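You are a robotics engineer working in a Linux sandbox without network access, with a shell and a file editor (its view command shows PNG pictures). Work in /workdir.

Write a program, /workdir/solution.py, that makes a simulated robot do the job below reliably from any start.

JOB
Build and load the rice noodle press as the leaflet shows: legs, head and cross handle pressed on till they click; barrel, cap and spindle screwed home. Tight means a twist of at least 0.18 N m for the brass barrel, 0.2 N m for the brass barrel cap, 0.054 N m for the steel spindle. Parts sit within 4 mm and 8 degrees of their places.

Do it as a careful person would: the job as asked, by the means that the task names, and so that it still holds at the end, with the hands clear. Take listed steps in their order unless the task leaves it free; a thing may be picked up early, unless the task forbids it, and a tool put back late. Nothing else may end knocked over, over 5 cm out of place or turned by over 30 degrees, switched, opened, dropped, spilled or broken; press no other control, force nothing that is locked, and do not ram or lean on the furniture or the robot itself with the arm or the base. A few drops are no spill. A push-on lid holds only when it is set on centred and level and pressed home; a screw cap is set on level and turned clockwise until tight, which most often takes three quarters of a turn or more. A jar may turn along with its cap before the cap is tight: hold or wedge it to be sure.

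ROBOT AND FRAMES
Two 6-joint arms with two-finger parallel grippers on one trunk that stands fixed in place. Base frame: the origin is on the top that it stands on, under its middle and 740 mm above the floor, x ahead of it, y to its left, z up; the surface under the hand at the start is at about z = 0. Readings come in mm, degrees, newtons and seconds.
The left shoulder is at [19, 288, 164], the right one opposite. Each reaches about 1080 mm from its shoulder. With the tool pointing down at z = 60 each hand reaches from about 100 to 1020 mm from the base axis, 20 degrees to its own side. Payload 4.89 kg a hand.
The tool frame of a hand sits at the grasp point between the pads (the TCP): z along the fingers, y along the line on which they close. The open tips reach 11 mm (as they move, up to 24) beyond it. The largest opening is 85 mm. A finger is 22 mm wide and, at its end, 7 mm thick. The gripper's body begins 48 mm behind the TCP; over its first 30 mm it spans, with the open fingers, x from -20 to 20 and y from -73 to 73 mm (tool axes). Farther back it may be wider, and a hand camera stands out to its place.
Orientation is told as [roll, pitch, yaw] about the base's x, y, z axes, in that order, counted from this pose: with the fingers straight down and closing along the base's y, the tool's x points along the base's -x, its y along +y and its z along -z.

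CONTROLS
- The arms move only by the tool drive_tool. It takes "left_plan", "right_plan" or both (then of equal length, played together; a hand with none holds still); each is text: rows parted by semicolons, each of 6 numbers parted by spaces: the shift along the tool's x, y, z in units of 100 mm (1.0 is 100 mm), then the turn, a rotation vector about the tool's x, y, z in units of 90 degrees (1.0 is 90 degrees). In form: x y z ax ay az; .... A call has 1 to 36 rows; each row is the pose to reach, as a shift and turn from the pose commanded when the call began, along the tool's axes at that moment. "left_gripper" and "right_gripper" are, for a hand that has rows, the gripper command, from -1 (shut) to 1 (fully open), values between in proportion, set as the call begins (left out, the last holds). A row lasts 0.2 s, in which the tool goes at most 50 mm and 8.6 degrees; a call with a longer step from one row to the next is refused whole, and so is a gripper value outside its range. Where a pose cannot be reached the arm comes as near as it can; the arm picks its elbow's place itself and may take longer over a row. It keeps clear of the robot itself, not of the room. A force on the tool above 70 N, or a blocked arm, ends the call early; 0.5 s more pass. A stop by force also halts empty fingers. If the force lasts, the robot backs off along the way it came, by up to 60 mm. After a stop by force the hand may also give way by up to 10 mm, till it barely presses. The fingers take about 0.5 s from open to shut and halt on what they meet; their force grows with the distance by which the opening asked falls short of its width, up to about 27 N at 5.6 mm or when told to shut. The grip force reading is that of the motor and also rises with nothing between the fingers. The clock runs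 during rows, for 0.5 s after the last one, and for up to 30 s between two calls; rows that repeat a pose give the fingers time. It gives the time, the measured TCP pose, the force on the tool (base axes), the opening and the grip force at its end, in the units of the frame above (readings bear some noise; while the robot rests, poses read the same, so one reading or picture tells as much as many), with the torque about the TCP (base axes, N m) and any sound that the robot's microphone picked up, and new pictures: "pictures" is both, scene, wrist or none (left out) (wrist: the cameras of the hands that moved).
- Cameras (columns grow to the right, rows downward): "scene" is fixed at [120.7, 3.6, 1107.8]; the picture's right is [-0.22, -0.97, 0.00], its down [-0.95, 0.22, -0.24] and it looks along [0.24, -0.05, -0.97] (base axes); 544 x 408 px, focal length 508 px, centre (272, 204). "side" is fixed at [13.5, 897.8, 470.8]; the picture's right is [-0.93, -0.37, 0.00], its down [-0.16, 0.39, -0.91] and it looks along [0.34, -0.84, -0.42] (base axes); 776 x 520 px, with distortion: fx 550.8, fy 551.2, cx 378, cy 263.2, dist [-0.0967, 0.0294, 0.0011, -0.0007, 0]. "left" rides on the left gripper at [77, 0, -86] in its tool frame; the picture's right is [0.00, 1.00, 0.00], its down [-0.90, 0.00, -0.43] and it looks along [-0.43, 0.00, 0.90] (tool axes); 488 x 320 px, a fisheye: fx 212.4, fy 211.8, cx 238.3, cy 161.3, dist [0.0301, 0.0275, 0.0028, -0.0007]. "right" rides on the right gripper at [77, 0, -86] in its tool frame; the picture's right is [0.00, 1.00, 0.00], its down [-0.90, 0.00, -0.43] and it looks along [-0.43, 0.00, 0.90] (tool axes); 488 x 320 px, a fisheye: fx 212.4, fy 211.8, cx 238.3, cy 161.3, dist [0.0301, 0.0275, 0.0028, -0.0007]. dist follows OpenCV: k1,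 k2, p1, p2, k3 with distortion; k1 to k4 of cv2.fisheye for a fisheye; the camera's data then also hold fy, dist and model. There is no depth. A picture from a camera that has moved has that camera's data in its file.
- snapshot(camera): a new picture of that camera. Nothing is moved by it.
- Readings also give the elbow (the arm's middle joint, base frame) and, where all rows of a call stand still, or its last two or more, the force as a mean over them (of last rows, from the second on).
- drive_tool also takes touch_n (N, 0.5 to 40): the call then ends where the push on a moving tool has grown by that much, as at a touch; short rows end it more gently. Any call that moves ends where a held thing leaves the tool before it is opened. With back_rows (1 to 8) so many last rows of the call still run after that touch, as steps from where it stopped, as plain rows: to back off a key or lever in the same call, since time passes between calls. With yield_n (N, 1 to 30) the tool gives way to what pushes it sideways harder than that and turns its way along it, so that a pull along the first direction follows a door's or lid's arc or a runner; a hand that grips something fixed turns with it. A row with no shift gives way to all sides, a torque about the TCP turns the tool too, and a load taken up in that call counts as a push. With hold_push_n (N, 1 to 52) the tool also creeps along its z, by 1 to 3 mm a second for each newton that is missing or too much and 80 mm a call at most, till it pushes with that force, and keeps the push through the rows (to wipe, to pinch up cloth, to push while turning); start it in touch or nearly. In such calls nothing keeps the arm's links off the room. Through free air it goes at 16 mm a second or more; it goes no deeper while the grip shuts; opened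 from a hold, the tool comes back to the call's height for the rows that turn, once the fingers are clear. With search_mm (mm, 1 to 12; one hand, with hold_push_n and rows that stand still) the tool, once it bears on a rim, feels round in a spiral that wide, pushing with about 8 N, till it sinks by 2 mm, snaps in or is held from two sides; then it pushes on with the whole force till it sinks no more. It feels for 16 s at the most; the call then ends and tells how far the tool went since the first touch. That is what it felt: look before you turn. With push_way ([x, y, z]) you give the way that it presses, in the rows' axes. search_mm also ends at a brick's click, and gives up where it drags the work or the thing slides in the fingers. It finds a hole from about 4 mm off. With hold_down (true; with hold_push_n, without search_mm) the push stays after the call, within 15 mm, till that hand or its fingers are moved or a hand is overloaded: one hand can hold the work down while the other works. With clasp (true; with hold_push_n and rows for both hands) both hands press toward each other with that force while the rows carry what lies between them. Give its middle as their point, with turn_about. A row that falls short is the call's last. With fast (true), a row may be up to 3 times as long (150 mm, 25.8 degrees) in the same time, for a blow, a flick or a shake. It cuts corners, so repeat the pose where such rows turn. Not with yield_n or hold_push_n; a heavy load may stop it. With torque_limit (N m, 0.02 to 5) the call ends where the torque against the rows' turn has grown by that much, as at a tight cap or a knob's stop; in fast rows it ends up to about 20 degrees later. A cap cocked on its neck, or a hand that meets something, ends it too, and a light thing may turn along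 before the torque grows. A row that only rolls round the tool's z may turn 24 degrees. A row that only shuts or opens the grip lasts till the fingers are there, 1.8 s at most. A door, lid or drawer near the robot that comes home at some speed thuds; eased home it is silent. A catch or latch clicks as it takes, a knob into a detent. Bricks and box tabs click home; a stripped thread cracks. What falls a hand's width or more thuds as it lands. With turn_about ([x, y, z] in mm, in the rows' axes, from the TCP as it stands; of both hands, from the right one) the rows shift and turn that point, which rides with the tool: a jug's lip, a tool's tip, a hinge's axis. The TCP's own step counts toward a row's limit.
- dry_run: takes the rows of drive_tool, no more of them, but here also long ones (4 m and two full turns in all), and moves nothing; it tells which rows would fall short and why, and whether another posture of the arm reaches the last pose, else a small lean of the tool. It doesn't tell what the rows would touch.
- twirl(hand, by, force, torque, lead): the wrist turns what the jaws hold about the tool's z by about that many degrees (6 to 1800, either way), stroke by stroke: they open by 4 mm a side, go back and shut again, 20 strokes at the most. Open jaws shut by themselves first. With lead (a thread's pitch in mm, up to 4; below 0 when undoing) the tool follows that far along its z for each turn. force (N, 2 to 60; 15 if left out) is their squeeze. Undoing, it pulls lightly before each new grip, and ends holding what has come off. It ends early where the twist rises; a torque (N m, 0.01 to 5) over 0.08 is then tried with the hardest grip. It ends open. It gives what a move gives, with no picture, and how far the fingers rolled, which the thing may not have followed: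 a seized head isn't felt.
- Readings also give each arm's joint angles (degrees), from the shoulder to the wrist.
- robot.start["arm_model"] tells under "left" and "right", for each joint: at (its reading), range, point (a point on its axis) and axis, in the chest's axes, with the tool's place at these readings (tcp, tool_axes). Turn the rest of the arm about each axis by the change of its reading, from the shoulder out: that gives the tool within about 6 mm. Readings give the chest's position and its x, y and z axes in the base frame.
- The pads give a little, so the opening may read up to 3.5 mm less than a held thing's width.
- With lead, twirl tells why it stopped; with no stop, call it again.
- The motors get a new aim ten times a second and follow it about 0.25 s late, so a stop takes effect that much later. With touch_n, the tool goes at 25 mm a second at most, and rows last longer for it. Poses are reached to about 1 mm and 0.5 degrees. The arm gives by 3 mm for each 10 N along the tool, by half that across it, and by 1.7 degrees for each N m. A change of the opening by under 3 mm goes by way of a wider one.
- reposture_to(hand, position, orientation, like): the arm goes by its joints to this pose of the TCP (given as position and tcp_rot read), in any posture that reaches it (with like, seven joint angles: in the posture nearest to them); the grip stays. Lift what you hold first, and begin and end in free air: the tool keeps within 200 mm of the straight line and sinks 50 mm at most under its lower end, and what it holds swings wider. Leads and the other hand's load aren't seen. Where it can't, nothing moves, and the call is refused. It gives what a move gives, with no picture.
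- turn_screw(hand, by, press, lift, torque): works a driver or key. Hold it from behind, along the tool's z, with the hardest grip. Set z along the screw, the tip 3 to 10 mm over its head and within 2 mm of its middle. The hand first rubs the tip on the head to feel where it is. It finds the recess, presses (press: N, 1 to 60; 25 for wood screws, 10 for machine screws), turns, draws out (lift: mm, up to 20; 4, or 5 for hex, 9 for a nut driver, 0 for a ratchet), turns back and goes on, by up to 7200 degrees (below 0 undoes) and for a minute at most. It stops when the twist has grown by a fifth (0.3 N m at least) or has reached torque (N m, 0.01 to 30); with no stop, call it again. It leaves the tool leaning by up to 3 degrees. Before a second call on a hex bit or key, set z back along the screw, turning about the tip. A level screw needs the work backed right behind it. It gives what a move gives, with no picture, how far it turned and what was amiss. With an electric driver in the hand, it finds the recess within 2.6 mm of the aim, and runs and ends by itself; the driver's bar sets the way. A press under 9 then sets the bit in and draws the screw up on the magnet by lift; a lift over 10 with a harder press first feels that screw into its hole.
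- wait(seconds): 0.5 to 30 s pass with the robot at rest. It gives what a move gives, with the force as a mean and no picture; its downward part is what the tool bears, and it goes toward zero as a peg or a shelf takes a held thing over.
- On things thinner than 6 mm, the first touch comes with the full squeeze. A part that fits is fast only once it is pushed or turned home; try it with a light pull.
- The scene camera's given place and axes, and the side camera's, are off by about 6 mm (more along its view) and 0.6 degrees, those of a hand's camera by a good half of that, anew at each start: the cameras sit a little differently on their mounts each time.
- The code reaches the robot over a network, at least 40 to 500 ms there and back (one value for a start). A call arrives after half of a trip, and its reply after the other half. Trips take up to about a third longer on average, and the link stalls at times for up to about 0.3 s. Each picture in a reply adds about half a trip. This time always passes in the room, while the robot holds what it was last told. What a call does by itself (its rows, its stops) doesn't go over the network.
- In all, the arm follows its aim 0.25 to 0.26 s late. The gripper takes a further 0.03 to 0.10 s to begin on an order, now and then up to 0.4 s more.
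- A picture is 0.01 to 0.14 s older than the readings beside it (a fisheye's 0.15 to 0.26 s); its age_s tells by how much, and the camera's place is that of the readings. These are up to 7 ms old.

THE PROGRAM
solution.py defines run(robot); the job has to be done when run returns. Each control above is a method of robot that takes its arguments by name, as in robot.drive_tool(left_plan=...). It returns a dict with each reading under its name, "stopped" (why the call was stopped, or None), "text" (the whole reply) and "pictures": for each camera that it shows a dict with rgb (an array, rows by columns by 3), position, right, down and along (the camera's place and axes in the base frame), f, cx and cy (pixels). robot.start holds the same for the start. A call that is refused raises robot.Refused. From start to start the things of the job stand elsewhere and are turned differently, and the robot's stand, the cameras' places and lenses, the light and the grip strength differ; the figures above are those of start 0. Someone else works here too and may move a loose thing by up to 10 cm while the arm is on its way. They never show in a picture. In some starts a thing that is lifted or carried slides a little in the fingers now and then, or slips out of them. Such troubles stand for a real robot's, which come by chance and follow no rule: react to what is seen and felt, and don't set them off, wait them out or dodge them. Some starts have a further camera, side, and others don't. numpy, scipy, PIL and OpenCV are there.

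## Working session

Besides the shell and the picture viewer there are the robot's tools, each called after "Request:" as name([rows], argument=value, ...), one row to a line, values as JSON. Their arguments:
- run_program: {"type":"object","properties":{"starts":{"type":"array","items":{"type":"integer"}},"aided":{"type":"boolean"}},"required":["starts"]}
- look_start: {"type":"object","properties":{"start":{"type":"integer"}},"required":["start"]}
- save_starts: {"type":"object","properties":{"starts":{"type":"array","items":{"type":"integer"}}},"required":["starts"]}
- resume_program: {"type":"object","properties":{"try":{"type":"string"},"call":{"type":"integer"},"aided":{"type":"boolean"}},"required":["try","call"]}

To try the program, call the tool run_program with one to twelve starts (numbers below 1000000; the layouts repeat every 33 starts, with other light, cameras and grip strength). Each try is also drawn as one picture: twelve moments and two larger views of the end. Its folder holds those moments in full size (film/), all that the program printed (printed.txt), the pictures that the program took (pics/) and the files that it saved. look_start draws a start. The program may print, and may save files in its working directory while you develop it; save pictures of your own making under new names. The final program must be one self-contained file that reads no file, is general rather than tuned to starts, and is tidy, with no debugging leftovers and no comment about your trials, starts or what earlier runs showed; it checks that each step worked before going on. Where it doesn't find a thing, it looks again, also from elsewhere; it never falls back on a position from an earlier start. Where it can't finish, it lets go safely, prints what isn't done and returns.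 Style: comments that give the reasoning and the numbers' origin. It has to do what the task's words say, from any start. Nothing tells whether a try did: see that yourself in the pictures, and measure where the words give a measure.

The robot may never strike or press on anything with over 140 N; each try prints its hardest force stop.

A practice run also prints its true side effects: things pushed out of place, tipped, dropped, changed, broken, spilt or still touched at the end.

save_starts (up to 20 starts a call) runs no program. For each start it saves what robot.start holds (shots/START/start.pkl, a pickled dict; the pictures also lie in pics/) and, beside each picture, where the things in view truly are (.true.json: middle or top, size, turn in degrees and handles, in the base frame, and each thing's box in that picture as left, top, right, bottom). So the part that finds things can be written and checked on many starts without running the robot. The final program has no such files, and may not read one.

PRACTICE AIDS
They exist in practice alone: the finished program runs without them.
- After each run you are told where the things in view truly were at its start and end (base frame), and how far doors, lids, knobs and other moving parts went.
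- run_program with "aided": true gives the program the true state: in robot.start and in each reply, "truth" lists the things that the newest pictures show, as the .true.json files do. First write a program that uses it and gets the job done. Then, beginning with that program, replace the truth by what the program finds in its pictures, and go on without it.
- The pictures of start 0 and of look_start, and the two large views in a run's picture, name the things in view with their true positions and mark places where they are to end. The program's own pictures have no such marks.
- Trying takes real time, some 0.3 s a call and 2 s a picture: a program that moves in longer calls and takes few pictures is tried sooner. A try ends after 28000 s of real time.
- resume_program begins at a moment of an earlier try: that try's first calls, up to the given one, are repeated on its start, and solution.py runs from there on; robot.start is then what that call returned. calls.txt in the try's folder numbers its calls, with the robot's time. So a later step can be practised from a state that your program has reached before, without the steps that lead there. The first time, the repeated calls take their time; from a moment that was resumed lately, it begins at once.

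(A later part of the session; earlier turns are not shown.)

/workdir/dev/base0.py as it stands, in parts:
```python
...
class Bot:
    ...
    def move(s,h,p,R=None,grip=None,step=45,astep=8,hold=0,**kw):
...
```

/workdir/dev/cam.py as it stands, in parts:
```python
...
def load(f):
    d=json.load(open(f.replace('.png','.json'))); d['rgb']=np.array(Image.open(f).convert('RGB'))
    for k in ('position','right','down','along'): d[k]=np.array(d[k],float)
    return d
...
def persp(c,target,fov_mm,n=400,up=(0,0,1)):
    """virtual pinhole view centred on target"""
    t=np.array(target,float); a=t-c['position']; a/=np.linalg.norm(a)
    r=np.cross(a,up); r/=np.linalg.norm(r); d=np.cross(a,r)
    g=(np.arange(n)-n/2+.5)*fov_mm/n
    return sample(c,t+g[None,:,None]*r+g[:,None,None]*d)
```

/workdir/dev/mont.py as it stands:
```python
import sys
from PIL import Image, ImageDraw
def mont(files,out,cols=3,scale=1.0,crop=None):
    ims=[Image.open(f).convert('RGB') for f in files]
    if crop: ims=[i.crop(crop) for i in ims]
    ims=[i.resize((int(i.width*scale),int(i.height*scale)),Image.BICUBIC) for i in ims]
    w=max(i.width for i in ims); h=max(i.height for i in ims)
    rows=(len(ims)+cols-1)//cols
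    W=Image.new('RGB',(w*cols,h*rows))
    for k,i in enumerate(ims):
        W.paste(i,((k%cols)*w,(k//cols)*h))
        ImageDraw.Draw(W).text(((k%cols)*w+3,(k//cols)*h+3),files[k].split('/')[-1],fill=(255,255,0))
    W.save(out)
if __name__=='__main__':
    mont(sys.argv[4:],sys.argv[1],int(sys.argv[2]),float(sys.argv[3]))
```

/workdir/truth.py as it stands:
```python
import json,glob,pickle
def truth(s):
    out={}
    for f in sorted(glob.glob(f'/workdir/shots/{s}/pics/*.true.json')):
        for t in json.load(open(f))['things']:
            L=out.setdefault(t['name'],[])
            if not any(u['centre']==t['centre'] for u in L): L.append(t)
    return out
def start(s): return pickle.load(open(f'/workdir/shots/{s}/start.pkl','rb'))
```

Request:
run_program(starts=[0])

```text
start 0: the program ran to its end; ended at 148 s after 90 calls; force stops 0; side effects: none; picture: runs/005_start0/film.png
truly, at the start (base frame, mm): noodle press base middle [320.0, 9.0, 11.0], turned -93.0 degrees; noodle dish middle [230.0, 188.0, 21.0], turned -143.0 degrees; pierced brass disc middle [238.0, -150.0, 23.0], turned -90.0 degrees; rice dough roll middle [428.0, -364.0, 29.0], turned -73.0 degrees; wooden piston middle [168.0, -163.0, 13.0], turned 173.0 degrees; steel leg middle [413.0, 332.0, 50.0], turned -89.0 degrees; steel leg middle [414.0, 262.0, 50.0], turned -89.0 degrees; steel leg middle [414.0, 192.0, 50.0], turned -89.0 degrees; three-armed press head middle [270.0, 386.0, 24.0], turned -118.0 degrees; brass barrel middle [422.0, -219.0, 46.0], turned 165.0 degrees; brass barrel cap middle [246.0, -234.0, 23.0], turned -135.0 degrees; steel spindle middle [393.0, -126.0, 44.0], turned 117.0 degrees; cross handle middle [323.0, -295.0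, 27.0], turned -90.0 degrees; noodle press leaflet middle [601.0, 89.0, 133.0], turned -92.0 degrees; press barrel board middle [328.0, -240.0, 17.0], turned -90.0 degrees; press frame board middle [323.0, 282.0, 12.0], turned -89.0 degrees
truly, at the end (base frame, mm): noodle press base middle [320.0, 9.0, 11.0], turned -93.0 degrees; noodle dish middle [230.0, 188.0, 21.0], turned -143.0 degrees; pierced brass disc middle [238.0, -150.0, 23.0], turned -90.0 degrees; rice dough roll middle [428.0, -364.0, 29.0], turned -73.0 degrees; wooden piston middle [168.0, -163.0, 13.0], turned 173.0 degrees; steel leg middle [413.0, 332.0, 50.0], turned -89.0 degrees; steel leg middle [414.0, 262.0, 50.0], turned -89.0 degrees; steel leg middle [414.0, 192.0, 50.0], turned -89.0 degrees; three-armed press head middle [270.0, 386.0, 24.0], turned -118.0 degrees; brass barrel middle [422.0, -219.0, 46.0], turned 165.0 degrees; brass barrel cap middle [246.0, -234.0, 23.0], turned -135.0 degrees; steel spindle middle [393.0, -126.0, 44.0], turned 117.0 degrees; cross handle middle [323.0, -295.0, 27.0], turned -90.0 degrees; press barrel board middle [328.0, -240.0, 17.0], turned -90.0 degrees; noodle press leaflet middle [601.0, 89.0, 133.0], turned -92.0 degrees; press frame board middle [323.0, 282.0, 12.0], turned -89.0 degrees
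] [1.0, -26.3, -59.4]
left [270, 386, 25] [327.9 386.   76.9] [446.3, 121.6, 68.4] [-2.5, 18.3, -79.3]
left [270, 386, 25] [271.  383.3 120.9] [435.8, 170.6, 119.6] [-9.6, -23.9, -144.7]
left [270, 386, 25] [257.  381.3 120. ] [430.7, 183.6, 122.0] [0.8, -26.2, -59.3]
left [414, 262, 50] [471.9 262.  101.9] [353.9, -48.0, 77.5] [-2.2, 18.6, -79.2]
left [414, 262, 50] [415.  259.3 145.9] [343.9, 3.3, 128.1] [-9.5, -23.9, -144.8]
left [414, 262, 50] [432.3 268.7 144. ] [356.5, -12.1, 122.4] [0.8, -6.4, -59.0]
right [238, -150, 23] [ 296.3 -150.    54.9] [294.9, -149.1, 55.2] [0.3, 10.1, 0.1]
right [238, -150, 23] [ 238.6 -150.2  104.1] [239.4, -149.1, 103.7] [0.0, -34.8, -20.0]
right [246, -234, 23] [ 304.2 -234.    59.9] [304.5, -231.9, 61.2] [0.1, 9.9, 0.0]
stopped stopped in row 7 (right hand): the arm was blocked (forearm on something outside); the commanded pose is now the measured one
stopped stopped in row 2 (right hand): the arm was blocked (forearm on something outside); the commanded pose is now the measured one
right [246, -234, 23] [ 243.2 -233.   107.6] [257.5, -237.2, 129.7] [-1.2, -26.2, -16.4]
stopped stopped in row 2 (right hand): the arm was blocked (forearm on something outside); the commanded pose is now the measured one
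right [168, -163, 13] [ 226.2 -163.    49.9] [225.9, -163.8, 49.8] [-0.1, 10.0, -0.1]
stopped stopped in row 5 (right hand): the arm was blocked (forearm on something outside); the commanded pose is now the measured one
stopped stopped in row 2 (right hand): the arm was blocked; the commanded pose is now the measured one
right [168, -163, 13] [ 165.2 -162.    97.6] [198.5, -141.0, 124.2] [-2.1, -10.7, -9.2]
stopped stopped in row 2 (right hand): the arm was blocked (forearm on something outside); the commanded pose is now the measured one
right [323, -295, 27] [ 381.2 -295.    63.9] [379.1, -293.9, 64.7] [-0.1, 10.0, -0.1]
right [323, -295, 27] [ 320.2 -294.   111.6] [324.0, -294.5, 130.8] [-0.7, -31.6, -18.2]
right [428, -364, 29] [ 486.1 -364.    70.9] [487.7, -361.7, 78.5] [0.9, 13.5, 1.7]
right [428, -364, 29] [ 421.8 -361.8  117. ] [428.1, -360.8, 128.9] [-0.4, -31.1, -18.1]
right [422, -219, 46] [ 479.7 -219.   107.9] [483.0, -214.8, 116.8] [0.7, 13.5, 1.5]
right [422, -219, 46] [ 402.3 -211.8  147.9] [408.7, -209.3, 164.6] [-0.7, -31.3, -18.2]
right [393, -126, 44] [ 450.7 -126.   105.9] [450.2, -121.8, 118.8] [1.0, 13.4, 1.8]
right [393, -126, 44] [ 373.3 -118.8  145.9] [377.0, -117.7, 162.8] [-0.5, -31.6, -18.1]
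```

```bash
cd /workdir; head -30 runs/005_start0/printed.txt
```

```text
left [320, 9, 15] [377.5   9.   86.9] [377.8, 8.1, 87.9] [0.0, 9.9, -0.1]
left [320, 9, 15] [317.   17.3 127.1] [315.5, 17.4, 128.6] [0.1, -25.0, -70.1]
left [320, 9, 15] [293.5  -0.6 123.8] [294.8, -1.0, 123.6] [-0.1, -35.0, 20.0]
left [373, -3, 15] [431.2  -3.   51.9] [430.6, -2.9, 51.4] [0.0, 10.0, -0.1]
left [373, -3, 15] [377.  -14.1  98.8] [376.3, -14.8, 99.2] [0.0, -25.1, -69.9]
left [373, -3, 15] [370.2  -4.   99.6] [370.2, -3.6, 99.4] [0.0, -35.0, 19.7]
left [230, 188, 20] [287.9 188.   71.9] [287.0, 186.6, 70.4] [0.1, 9.8, 0.1]
left [230, 188, 20] [231.  185.3 115.9] [233.2, 185.0, 115.5] [-0.1, -25.0, -70.0]
left [230, 188, 20] [217.  183.3 115. ] [229.0, 184.9, 130.6] [1.0, -26.3, -59.4]
left [270, 386, 25] [327.9 386.   76.9] [446.3, 121.6, 68.4] [-2.5, 18.3, -79.3]
left [270, 386, 25] [271.  383.3 120.9] [435.8, 170.6, 119.6] [-9.6, -23.9, -144.7]
left [270, 386, 25] [257.  381.3 120. ] [430.7, 183.6, 122.0] [0.8, -26.2, -59.3]
left [414, 262, 50] [471.9 262.  101.9] [353.9, -48.0, 77.5] [-2.2, 18.6, -79.2]
left [414, 262, 50] [415.  259.3 145.9] [343.9, 3.3, 128.1] [-9.5, -23.9, -144.8]
left [414, 262, 50] [432.3 268.7 144. ] [356.5, -12.1, 122.4] [0.8, -6.4, -59.0]
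right [238, -150, 23] [ 296.3 -150.    54.9] [294.9, -149.1, 55.2] [0.3, 10.1, 0.1]
right [238, -150, 23] [ 238.6 -150.2  104.1] [239.4, -149.1, 103.7] [0.0, -34.8, -20.0]
right [246, -234, 23] [ 304.2 -234.    59.9] [304.5, -231.9, 61.2] [0.1, 9.9, 0.0]
stopped stopped in row 7 (right hand): the arm was blocked (forearm on something outside); the commanded pose is now the measured one
stopped stopped in row 2 (right hand): the arm was blocked (forearm on something outside); the commanded pose is now the measured one
right [246, -234, 23] [ 243.2 -233.   107.6] [257.5, -237.2, 129.7] [-1.2, -26.2, -16.4]
stopped stopped in row 2 (right hand): the arm was blocked (forearm on something outside); the commanded pose is now the measured one
right [168, -163, 13] [ 226.2 -163.    49.9] [225.9, -163.8, 49.8] [-0.1, 10.0, -0.1]
stopped stopped in row 5 (right hand): the arm was blocked (forearm on something outside); the commanded pose is now the measured one
stopped stopped in row 2 (right hand): the arm was blocked; the commanded pose is now the measured one
right [168, -163, 13] [ 165.2 -162.    97.6] [198.5, -141.0, 124.2] [-2.1, -10.7, -9.2]
stopped stopped in row 2 (right hand): the arm was blocked (forearm on something outside); the commanded pose is now the measured one
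right [323, -295, 27] [ 381.2 -295.    63.9] [379.1, -293.9, 64.7] [-0.1, 10.0, -0.1]
right [323, -295, 27] [ 320.2 -294.   111.6] [324.0, -294.5, 130.8] [-0.7, -31.6, -18.2]
right [428, -364, 29] [ 486.1 -364.    70.9] [487.7, -361.7, 78.5] [0.9, 13.5, 1.7]
```

View /workdir/runs/005_start0/film.png

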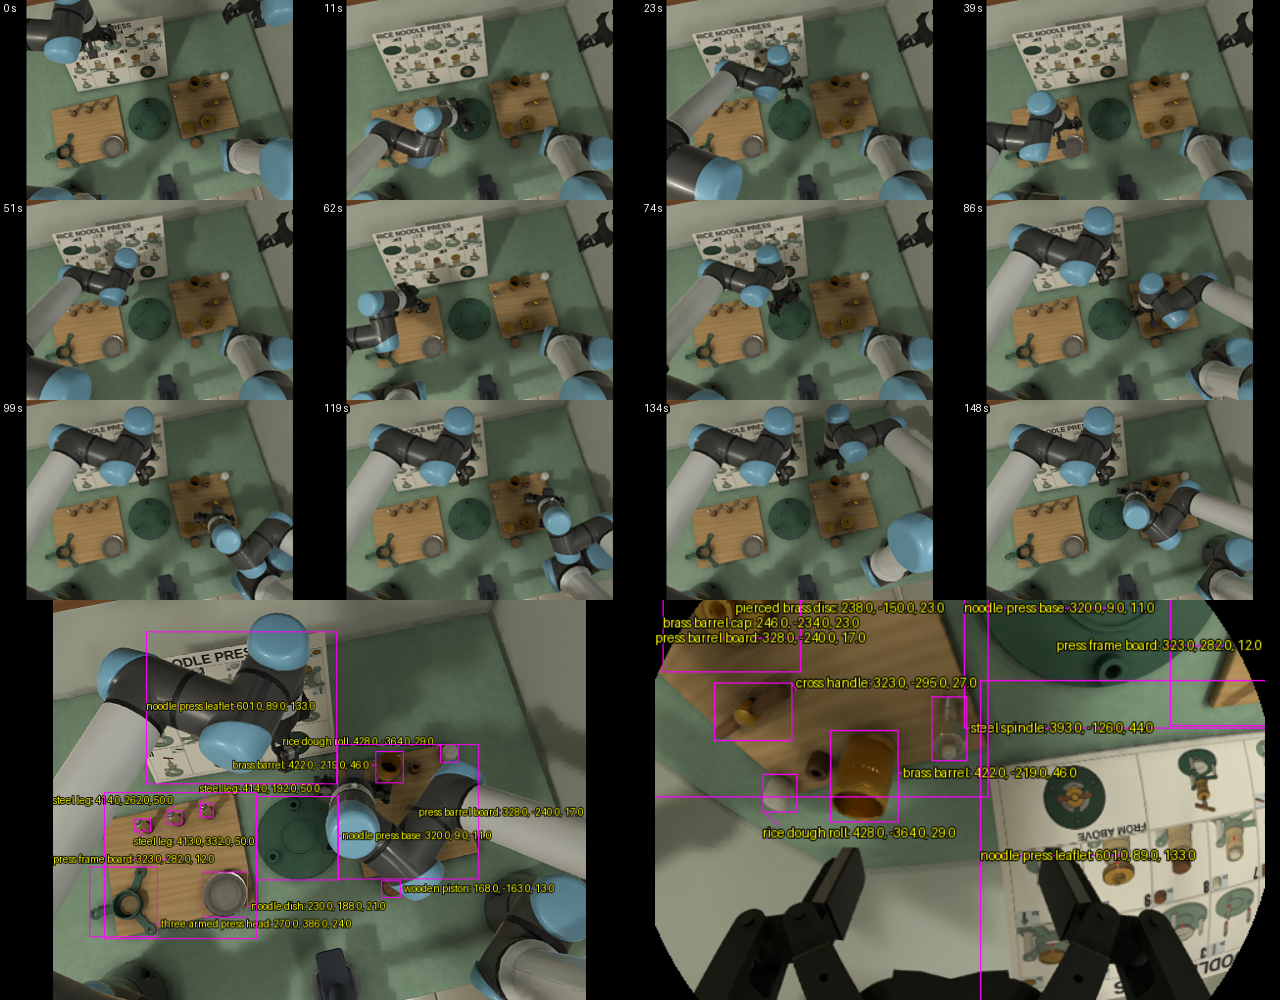

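```bash
cd /workdir; python3 dev/mont.py /tmp/m.png 3 0.8 shots/{1,2,7,11,15,22,27,29,32}/pics/000_side.png; python3 dev/mont.py /tmp/m2.png 3 1.1 shots/{9,11,15,19,22,26,27,29,32}/pics/000_scene.png
```

```text
(no output)
```

View /tmp/m.png

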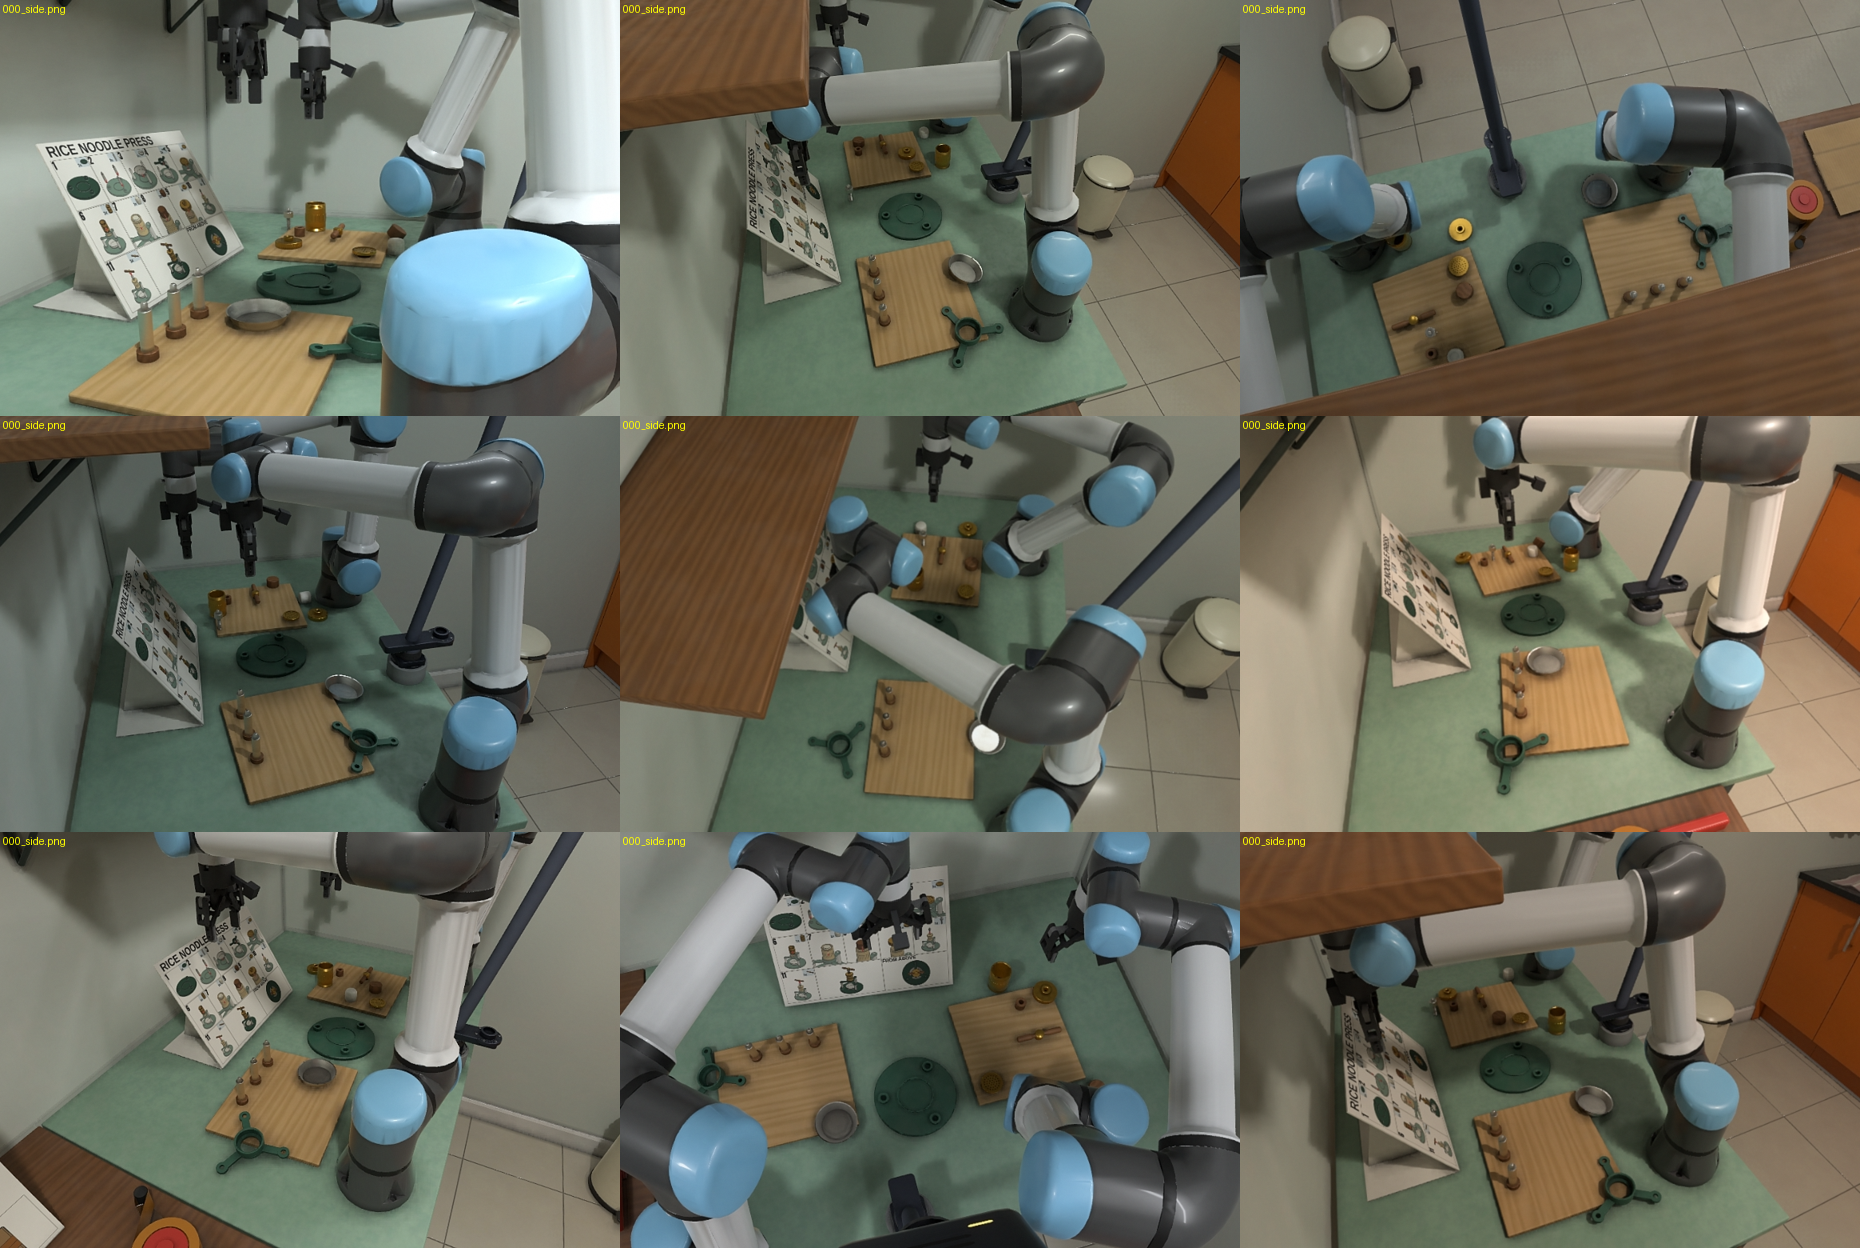

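View /tmp/m2.png

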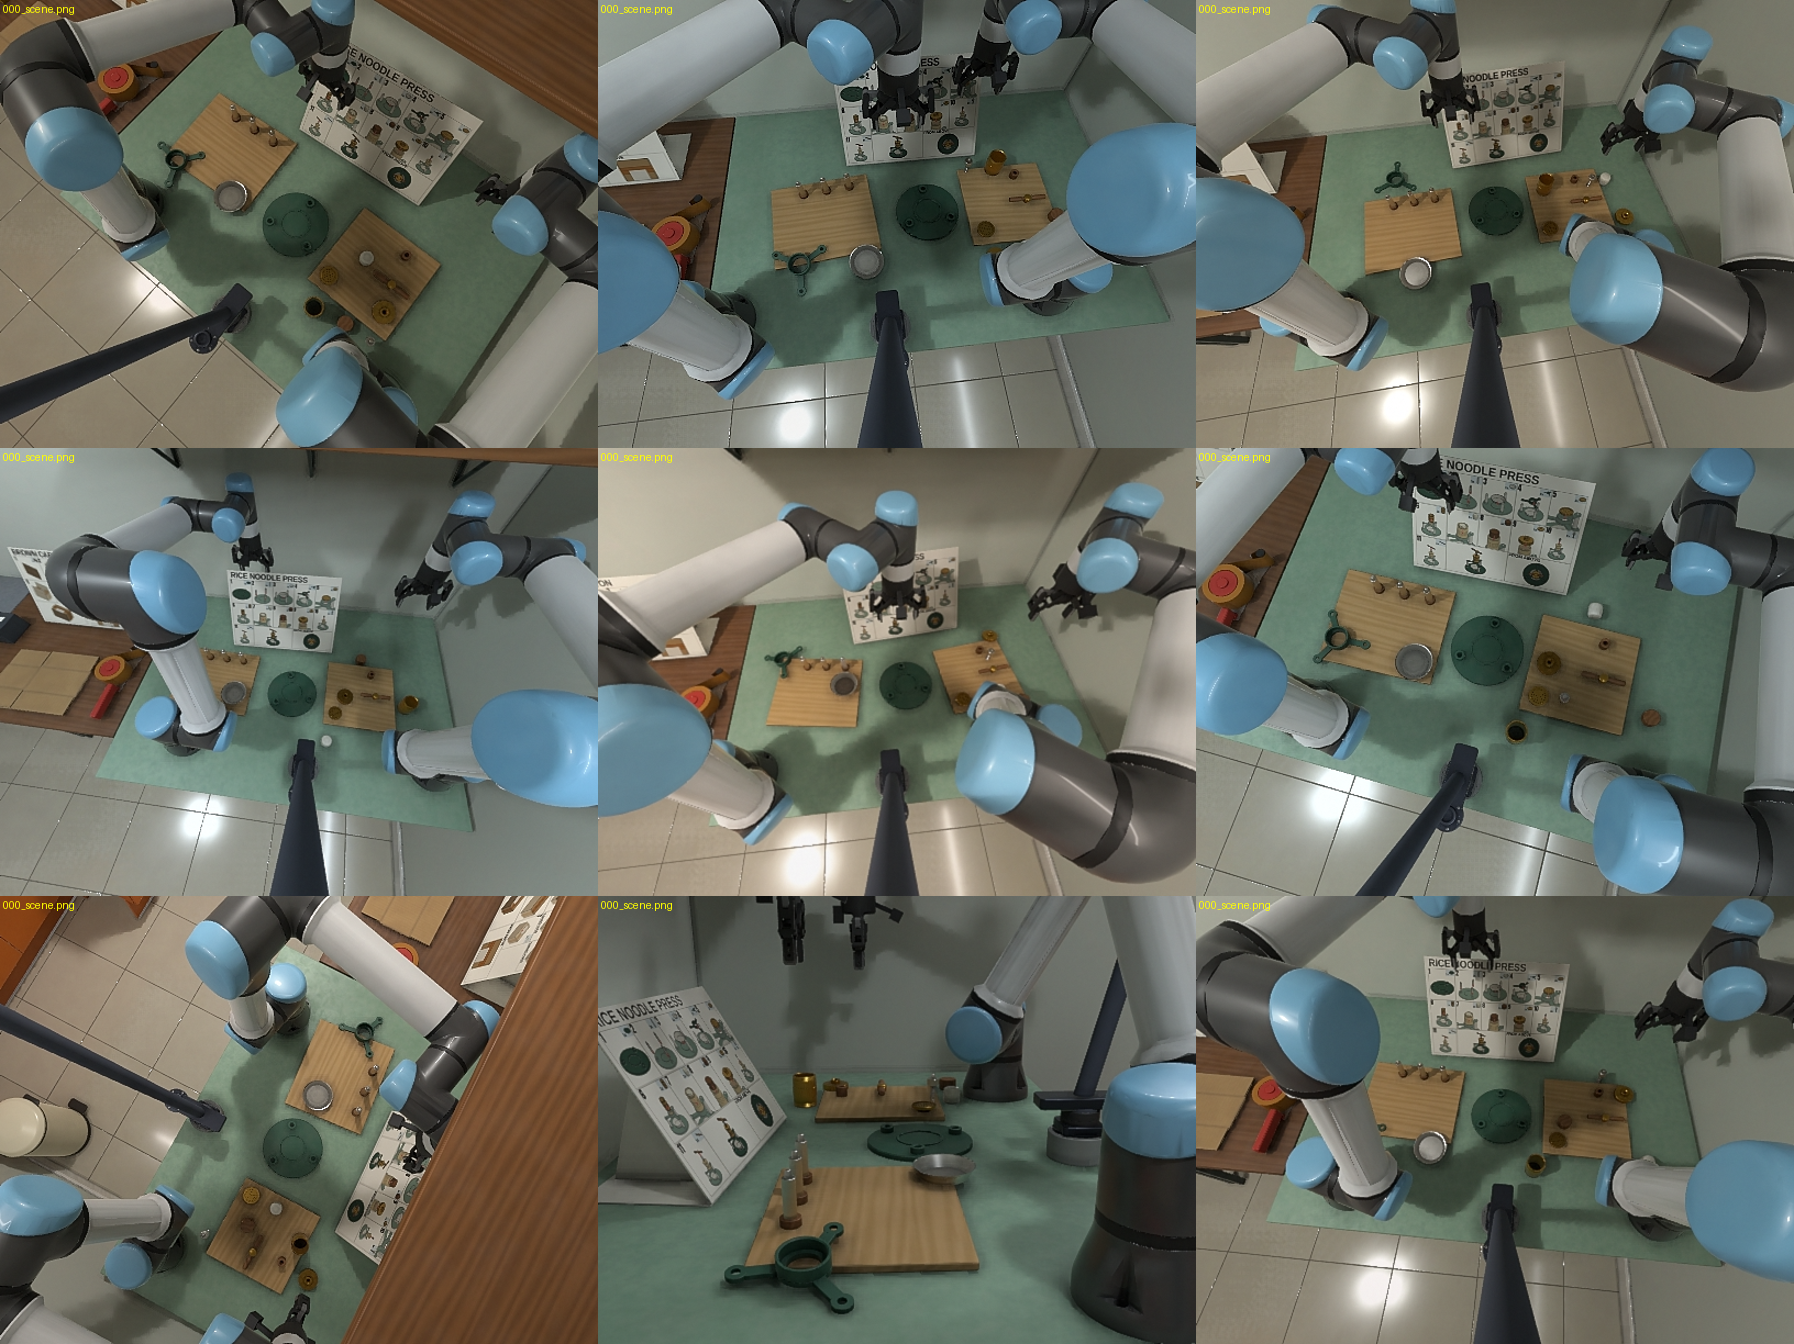

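```bash
cd /workdir; python3 -c "
import sys; sys.path.insert(0,'dev')
from cam import *
import glob
L=sorted(glob.glob('runs/005_start0/pics/*left.png'))[1:]
Rr=sorted(glob.glob('runs/005_start0/pics/*right.png'))[1:]
print(len(L),len(Rr))
ims=[]
for i,t,f in ((2,[320,9,10],200),(3,[395,5,15],70),(5,[395,5,15],70),(7,[230,188,20],120),(6,[230,188,20],120)):
    ims.append(persp(load(L[i]),t,f,390))
T=[[238,-150,23],[246,-234,23],[168,-163,13],[323,-295,27],[428,-364,29],[422,-219,46],[393,-126,44]]
for k,f in enumerate(Rr):
    if k in (4,8,9,5): continue
    ims.append(persp(load(f),T[k//2],[80,90,70,130,70,100,90][k//2],390))
while len(ims)%5: ims.append(ims[0]*0)
im=np.vstack([np.hstack(ims[i:i+5]) for i in range(0,len(ims),5)])
im=(255*(im/255)**0.7).astype('uint8')
Image.fromarray(im).save('/tmp/m.png')
"
```

```text
15 14
```

View /tmp/m.png

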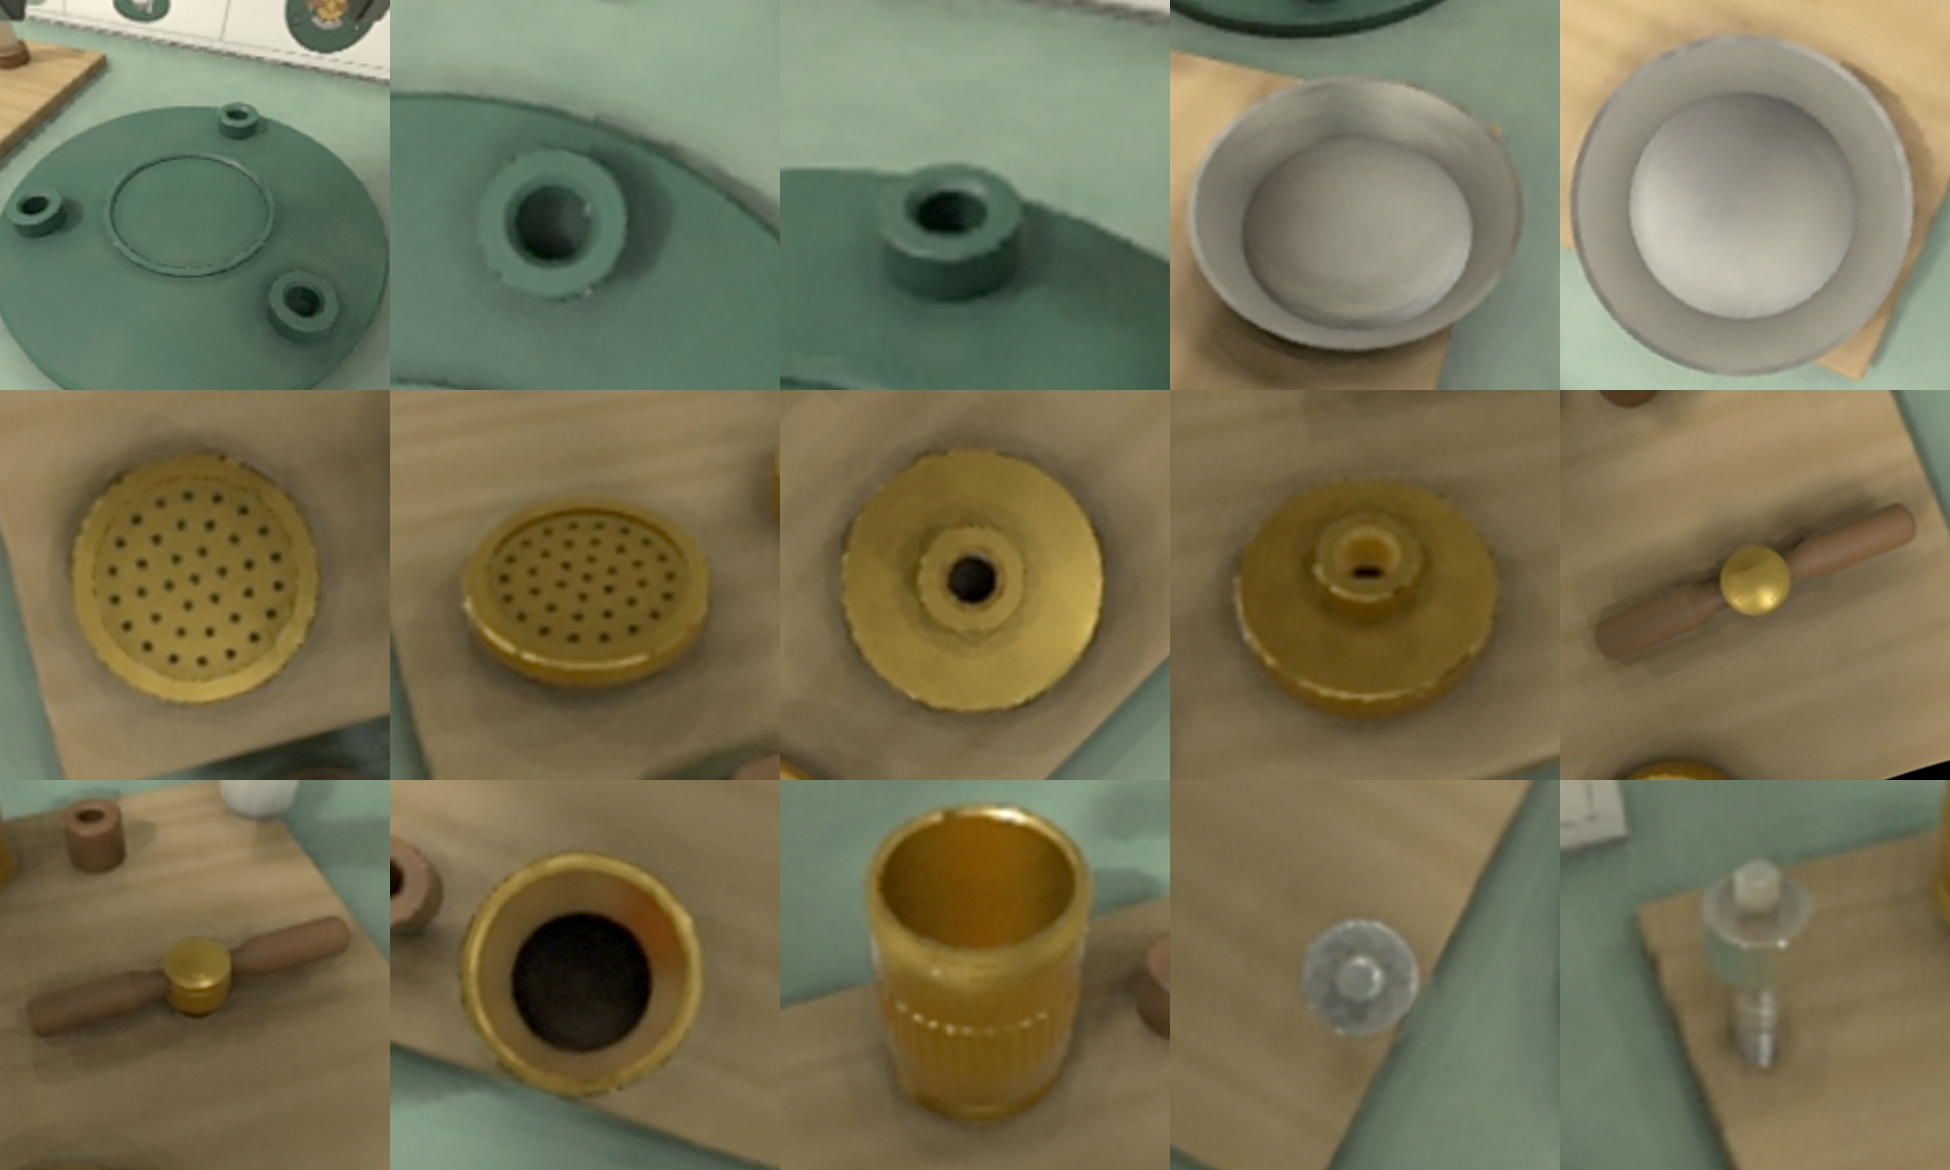

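```bash
cd /workdir
cat > dev/kin.py <<'E'
import numpy as np
from scipy.spatial.transform import Rotation as Rot
R0=np.diag([-1.,1.,-1.])
def ori(r=0,p=0,y=0): return Rot.from_euler('xyz',[r,p,y],degrees=True).as_matrix()@R0
M=np.diag([1.,-1,1])
BASE=np.array([60.,-420,164]); UP,FORE,SIDE,WR,TOOL=425.,392.,134.,100.,242.
def fk(h,q):
    q1,q2,q3,q4,q5,q6=np.radians(q)
    f=np.array([np.cos(q1),np.sin(q1),0]); l=np.array([-np.sin(q1),np.cos(q1),0]); z=np.array([0,0,1.])
    d=lambda a: f*np.sin(a)+z*np.cos(a)
    e=BASE+UP*d(q2); w1=e+FORE*d(q2+q3)+SIDE*l; a=q2+q3-q4
    u=d(a+np.pi/2); w=w1+WR*u
    tz=l*np.cos(q5)-d(a)*np.sin(q5)
    x0=-u; y0=np.cross(tz,x0)
    tx=x0*np.cos(q6)+y0*np.sin(q6)
    R=np.array([tx,np.cross(tz,tx),tz]).T; p=w+TOOL*tz
    if h=='left': return M@p, M@R@M
    return p,R
if __name__=='__main__':
    import sys; sys.path.insert(0,'/workdir')
    from truth import *
    for s in range(0,40,4):
        S=start(s)
        for h in ('left','right'):
            q=np.delete(S[h+'_joint angles'],2); p,R=fk(h,q)
            print(h,(p-S[h+'_position']).round(1),Rot.from_matrix(R.T@ori(*S[h+'_tcp_rot'])).as_rotvec(degrees=True).round(1),end=' ')
        print()
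E
python3 dev/kin.py
cat dev/kin.py | sed '/^if __name__/,$d' > solution.py; cat >> solution.py <<'E'
import time
def pose(r,h): return np.array(r[h+'_position']),ori(*r[h+'_tcp_rot'])
def rows(p0,R0_,p,R,step=45,astep=8,hold=0):
    d=R0_.T@(np.array(p)-p0); w=Rot.from_matrix(R0_.T@R).as_rotvec(degrees=True)
    n=max(1,int(np.ceil(max(np.linalg.norm(d)/step,np.linalg.norm(w)/astep))))
    rr=[np.r_[d*k/n/100,w*k/n/90] for k in range(1,n+1)]; rr+=[rr[-1]]*hold
    return ';'.join(' '.join('%.5f'%v for v in r) for r in rr)
def run(robot):
    r=robot.start
    print([m for m in dir(robot) if not m.startswith('_')])
    p0,Rc=pose(r,'right')
    for t in ([246,-234,23],[200,-300,23],[179,-369,17],[230,-420,20],[260,-420,20],[100,-148,11],[60,-60,20]):
        t0=time.time()
        d=robot.dry_run(right_plan=rows(p0,Rc,t,ori(),step=1000,astep=1000))
        print(t,time.time()-t0,d)
    for t in ([400,-200,150],[300,0,120],[300,0,60],[420,-300,120],[280,-220,100]):
        for k in range(4):
            p0,Rc=pose(r,'right')
            r=robot.drive_tool(right_plan=rows(p0,Rc,t,ori(0,0,20)))
            p,R=fk('right',np.delete(r['right_joint angles'],2))
            print(t,(np.array(r['right_position'])-t).round(1),r['right_tcp_rot'],(p-r['right_position']).round(1),r['clock'])
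            if k==0:
                r=robot.wait(seconds=1); print('   wait',(np.array(r['right_position'])-t).round(1),r['right_contact_force'],r['right_torque'])
E
```

```text
left [-0.1  0.2  0. ] [-0.   0.  -0.1] right [-0.1 -0.4  0.5] [-0.   0.1 -0.1] 
left [-0.2  0.1  0.1] [ 0. -0. -0.] right [-0.2 -0.6 -0.1] [0. 0. 0.] 
left [ 0.4  0.3 -0.3] [-0.  -0.   0.1] right [-0.3 -0.2 -0.4] [ 0.  -0.1  0.1] 
left [ 0.3 -0.3  1. ] [-0.1  0.1 -0. ] right [-0.   0.1 -0.1] [ 0.  -0.   0.1] 
left [-0.3 -0.5  0.4] [-0.  0. -0.] right [-0.3 -0.6 -0. ] [0. 0. 0.] 
left [ 0.  -0.5 -0.2] [-0.  0. -0.] right [ 0.2 -0.1  0.2] [-0.   0.1  0.1] 
left [ 0.5  0.2 -0.1] [-0.   0.   0.1] right [ 0.  -0.3  0.4] [-0.  0.  0.] 
left [-0.2 -0.2  0.2] [-0.  0. -0.] right [-0.  -0.3 -0.3] [ 0. -0. -0.] 
left [ 0.1  0.6 -0.8] [ 0.  -0.1 -0. ] right [ 0.2 -0.   0.5] [-0.   0.1 -0. ] 
left [-0.3 -0.5  0.3] [-0.  0. -0.] right [0.  0.2 0.5] [-0.   0.1  0.1] 
```

Request:
run_program(starts=[0])

```text
start 0: the program ran to its end; ended at 33 s after 32 calls; force stops 0; side effects: none; picture: runs/006_start0/film.png
truly, at the start (base frame, mm): noodle press base middle [320.0, 9.0, 11.0], turned -93.0 degrees; noodle dish middle [230.0, 188.0, 21.0], turned -143.0 degrees; pierced brass disc middle [238.0, -150.0, 23.0], turned -90.0 degrees; rice dough roll middle [428.0, -364.0, 29.0], turned -73.0 degrees; wooden piston middle [168.0, -163.0, 13.0], turned 173.0 degrees; steel leg middle [413.0, 332.0, 50.0], turned -89.0 degrees; steel leg middle [414.0, 262.0, 50.0], turned -89.0 degrees; steel leg middle [414.0, 192.0, 50.0], turned -89.0 degrees; three-armed press head middle [270.0, 386.0, 24.0], turned -118.0 degrees; brass barrel middle [422.0, -219.0, 46.0],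 turned 165.0 degrees; brass barrel cap middle [246.0, -234.0, 23.0], turned -135.0 degrees; steel spindle middle [393.0, -126.0, 44.0], turned 117.0 degrees; cross handle middle [323.0, -295.0, 27.0], turned -90.0 degrees; noodle press leaflet middle [601.0, 89.0, 133.0], turned -92.0 degrees; press barrel board middle [328.0, -240.0, 17.0], turned -90.0 degrees; press frame board middle [323.0, 282.0, 12.0], turned -89.0 degrees
truly, at the end (base frame, mm): noodle press base middle [320.0, 9.0, 11.0], turned -93.0 degrees; noodle dish middle [230.0, 188.0, 21.0], turned -143.0 degrees; pierced brass disc middle [238.0, -150.0, 23.0], turned -90.0 degrees; rice dough roll middle [428.0, -364.0, 29.0], turned -73.0 degrees; wooden piston middle [168.0, -163.0, 13.0], turned 173.0 degrees; steel leg middle [413.0, 332.0, 50.0], turned -89.0 degrees; steel leg middle [414.0, 262.0, 50.0], turned -89.0 degrees; steel leg middle [414.0, 192.0, 50.0], turned -89.0 degrees; three-armed press head middle [270.0, 386.0, 24.0], turned -118.0 degrees; brass barrel middle [422.0, -219.0, 46.0], turned 165.0 degrees; brass barrel cap middle [246.0, -234.0, 23.0], turned -135.0 degrees; steel spindle middle [393.0, -126.0, 44.0], turned 117.0 degrees; cross handle middle [323.0, -295.0, 27.0], turned -90.0 degrees; press barrel board middle [328.0, -240.0, 17.0], turned -90.0 degrees; noodle press leaflet middle [601.0, 89.0, 133.0], turned -92.0 degrees; press frame board middle [323.0, 282.0, 12.0], turned -89.0 degrees
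 the arm reaches the last pose)", 'right hand would fall short': "row 1 (row 1: the arm would meet the robot's body; short by 43.0 mm and 0.0 degrees; another posture of the arm reaches the last pose)", 'pictures': {}}
[100, -148, 11] 0.4502739906311035 {'stopped': None, 'text': 'every row is in reach', 'every row is in reach': '', 'pictures': {}}
[60, -60, 20] 0.7046093940734863 {'stopped': None, 'text': "right hand would fall short: row 1 (row 1: the arm would meet the robot's body; short by 5.0 mm and 0.0 degrees; no clear posture reaches the last pose from here)", 'right hand would fall short': "row 1 (row 1: the arm would meet the robot's body; short by 5.0 mm and 0.0 degrees; no clear posture reaches the last pose from here)", 'pictures': {}}
[400, -200, 150] [-0.9 -1.1  2.3] [-0.1, -0.1, 19.9] [ 0.  -0.1 -0.3] 3.5
   wait [-0.4 -1.5  2.7] [0.4, 0.4, -1.0] [-0.02, -0.04, 0.0]
[400, -200, 150] [ 0.5  1.  -1.6] [-0.1, 0.5, 20.3] [-0.5  0.1 -0.1] 6.2
[400, -200, 150] [ 0.3  0.  -0.1] [0.1, -0.4, 20.2] [-0.4  0.3 -0.2] 7.1
[400, -200, 150] [-0.8  0.1 -0.3] [-0.1, 0.3, 19.8] [-0.6 -0.1 -0.5] 8.0
[300, 0, 120] [ 3.6  5.4 -1.1] [-0.3, 0.1, 19.8] [-0.2  0.5  0.6] 10.0
   wait [ 3.2  5.4 -0.4] [0.0, 1.3, -0.5] [-0.02, 0.01, 0.0]
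[300, 0, 120] [-1.1 -1.3  0. ] [0.1, -0.2, 19.8] [ 0.4 -0.2 -0.1] 12.6
[300, 0, 120] [-1.9 -0.9  0.1] [-0.4, 0.1, 20.3] [0.3 0.1 0.1] 13.5
[300, 0, 120] [-0.8 -0.2  0. ] [0.3, 0.3, 19.8] [ 0.1 -0.1 -0.2] 14.4
[300, 0, 60] [ 2.2 -0.9  0.8] [0.0, 0.0, 20.3] [0.5 0.4 0.5] 15.6
   wait [ 2.1 -0.9  1.1] [0.5, -0.4, 0.1] [0.01, 0.0, 0.01]
[300, 0, 60] [ 0.2 -0.2 -1.2] [0.0, -0.1, 19.8] [ 0.6 -0.4 -0.2] 18.2
[300, 0, 60] [ 0.5 -0.3  0. ] [0.0, -0.1, 19.8] [0.3 0.3 0.5] 19.1
[300, 0, 60] [-0.7 -0.2 -0.2] [0.0, -0.1, 20.3] [ 0.1 -0.1  0.1] 20.0
[420, -300, 120] [ 1.  -1.1  1.4] [0.2, 0.2, 20.0] [-0.1 -0.1 -0.2] 22.4
   wait [ 1.1 -0.8  1.3] [0.4, -0.1, -1.5] [0.0, 0.01, 0.01]
[420, -300, 120] [-0.7 -0.5  0.4] [0.4, 0.0, 19.9] [-0.1  0.2  0.3] 25.0
[420, -300, 120] [-0.4  0.8 -0.7] [-0.4, -0.1, 19.9] [-0.1  0.1  0. ] 25.9
[420, -300, 120] [-0.8 -0.1 -0.1] [0.2, 0.0, 20.3] [-0.3  0.  -0.2] 26.8
[280, -220, 100] [-0.7 -3.7  0.3] [-0.2, -0.1, 19.7] [ 0.1 -0.1  0.2] 28.4
   wait [-0.3 -3.7  0.3] [0.2, 0.5, 0.4] [0.01, 0.03, 0.01]
[280, -220, 100] [-0.2  0.8  0.3] [-0.1, 0.0, 20.3] [-0.2  0.2 -0. ] 31.1
[280, -220, 100] [-0.2  0.7 -0.6] [-0.1, 0.0, 20.2] [ 0.1 -0.1  0. ] 32.0
[280, -220, 100] [ 1.1  1.5 -0.7] [-0.1, 0.1, 19.8] [ 0.1 -0.1  0.4] 32.9
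```

```bash
cd /workdir; head -9 $(ls -d runs/* | tail -1)/printed.txt
```

```text
['Refused', 'start']
[246, -234, 23] 0.4131190776824951 {'stopped': None, 'text': 'every row is in reach', 'every row is in reach': '', 'pictures': {}}
[200, -300, 23] 0.4858987331390381 {'stopped': None, 'text': "right hand would fall short: row 1 (row 1: the arm would meet the robot's body; short by 84.0 mm and 0.0 degrees; no clear posture reaches the last pose from here; it does with the tool turned by [-30.0, 0.0, 0.0] degrees about the base axes)", 'right hand would fall short': "row 1 (row 1: the arm would meet the robot's body; short by 84.0 mm and 0.0 degrees; no clear posture reaches the last pose from here; it does with the tool turned by [-30.0, 0.0, 0.0] degrees about the base axes)", 'pictures': {}}
[179, -369, 17] 0.44475555419921875 {'stopped': None, 'text': "right hand would fall short: row 1 (row 1: the arm would meet the robot's body; short by 120.0 mm and 0.0 degrees; no clear posture reaches the last pose from here)", 'right hand would fall short': "row 1 (row 1: the arm would meet the robot's body; short by 120.0 mm and 0.0 degrees; no clear posture reaches the last pose from here)", 'pictures': {}}
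[230, -420, 20] 0.45081377029418945 {'stopped': None, 'text': "right hand would fall short: row 1 (row 1: the arm would meet the robot's body; short by 62.0 mm and 0.0 degrees; no clear posture reaches the last pose from here; it does with the tool turned by [-30.0, 0.0, 0.0] degrees about the base axes)", 'right hand would fall short': "row 1 (row 1: the arm would meet the robot's body; short by 62.0 mm and 0.0 degrees; no clear posture reaches the last pose from here; it does with the tool turned by [-30.0, 0.0, 0.0] degrees about the base axes)", 'pictures': {}}
[260, -420, 20] 0.43425655364990234 {'stopped': None, 'text': "right hand would fall short: row 1 (row 1: the arm would meet the robot's body; short by 43.0 mm and 0.0 degrees; another posture of the arm reaches the last pose)", 'right hand would fall short': "row 1 (row 1: the arm would meet the robot's body; short by 43.0 mm and 0.0 degrees; another posture of the arm reaches the last pose)", 'pictures': {}}
[100, -148, 11] 0.4502739906311035 {'stopped': None, 'text': 'every row is in reach', 'every row is in reach': '', 'pictures': {}}
[60, -60, 20] 0.7046093940734863 {'stopped': None, 'text': "right hand would fall short: row 1 (row 1: the arm would meet the robot's body; short by 5.0 mm and 0.0 degrees; no clear posture reaches the last pose from here)", 'right hand would fall short': "row 1 (row 1: the arm would meet the robot's body; short by 5.0 mm and 0.0 degrees; no clear posture reaches the last pose from here)", 'pictures': {}}
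[400, -200, 150] [-0.9 -1.1  2.3] [-0.1, -0.1, 19.9] [ 0.  -0.1 -0.3] 3.5
```

```bash
cd /workdir; cat dev/kin.py | sed '/^if __name__/,$d' > solution.py; cat dev/base0.py >> solution.py; cat >> solution.py <<'E'
def run(robot):
    b=Bot(robot); h='right'
    def rep(tag):
        r=b.last; p,R=b.pose(h); pc,Rc=b.cmd[h]
        print(tag,(p-pc).round(1),Rot.from_matrix(R@Rc.T).as_rotvec(degrees=True).round(1),r[h+'_joint angles'])
    b.move(h,[320,-50,150],ori()); rep('go')
    for k in range(4):
        b.move(h,[320,-50,150],ori()); rep('same')
    for k in range(1,9):
        b.move(h,[320+0.3*k,-50,150],ori()); rep('x+')
    for k in range(7,-1,-1):
        b.move(h,[320+0.3*k,-50,150],ori()); rep('x-')
    for k in range(3):
        b.move(h,[320,-50,180],ori()); rep('up')
        b.move(h,[320,-50,150],ori(),step=10); rep('down slow')
    for k in range(2):
        b.move(h,[420,-150,150],ori()); rep('far')
        b.move(h,[320,-50,150],ori()); rep('back')
    for k in range(2):
        b.move(h,[420,-150,150],ori(),step=15); rep('far slow')
        b.move(h,[320,-50,150],ori(),step=15); rep('back slow')
    for k in range(1,8):
        b.move(h,[320,-50,150],ori(0,0,15*k)); rep('yaw')
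E
```

```text
(no output)
```

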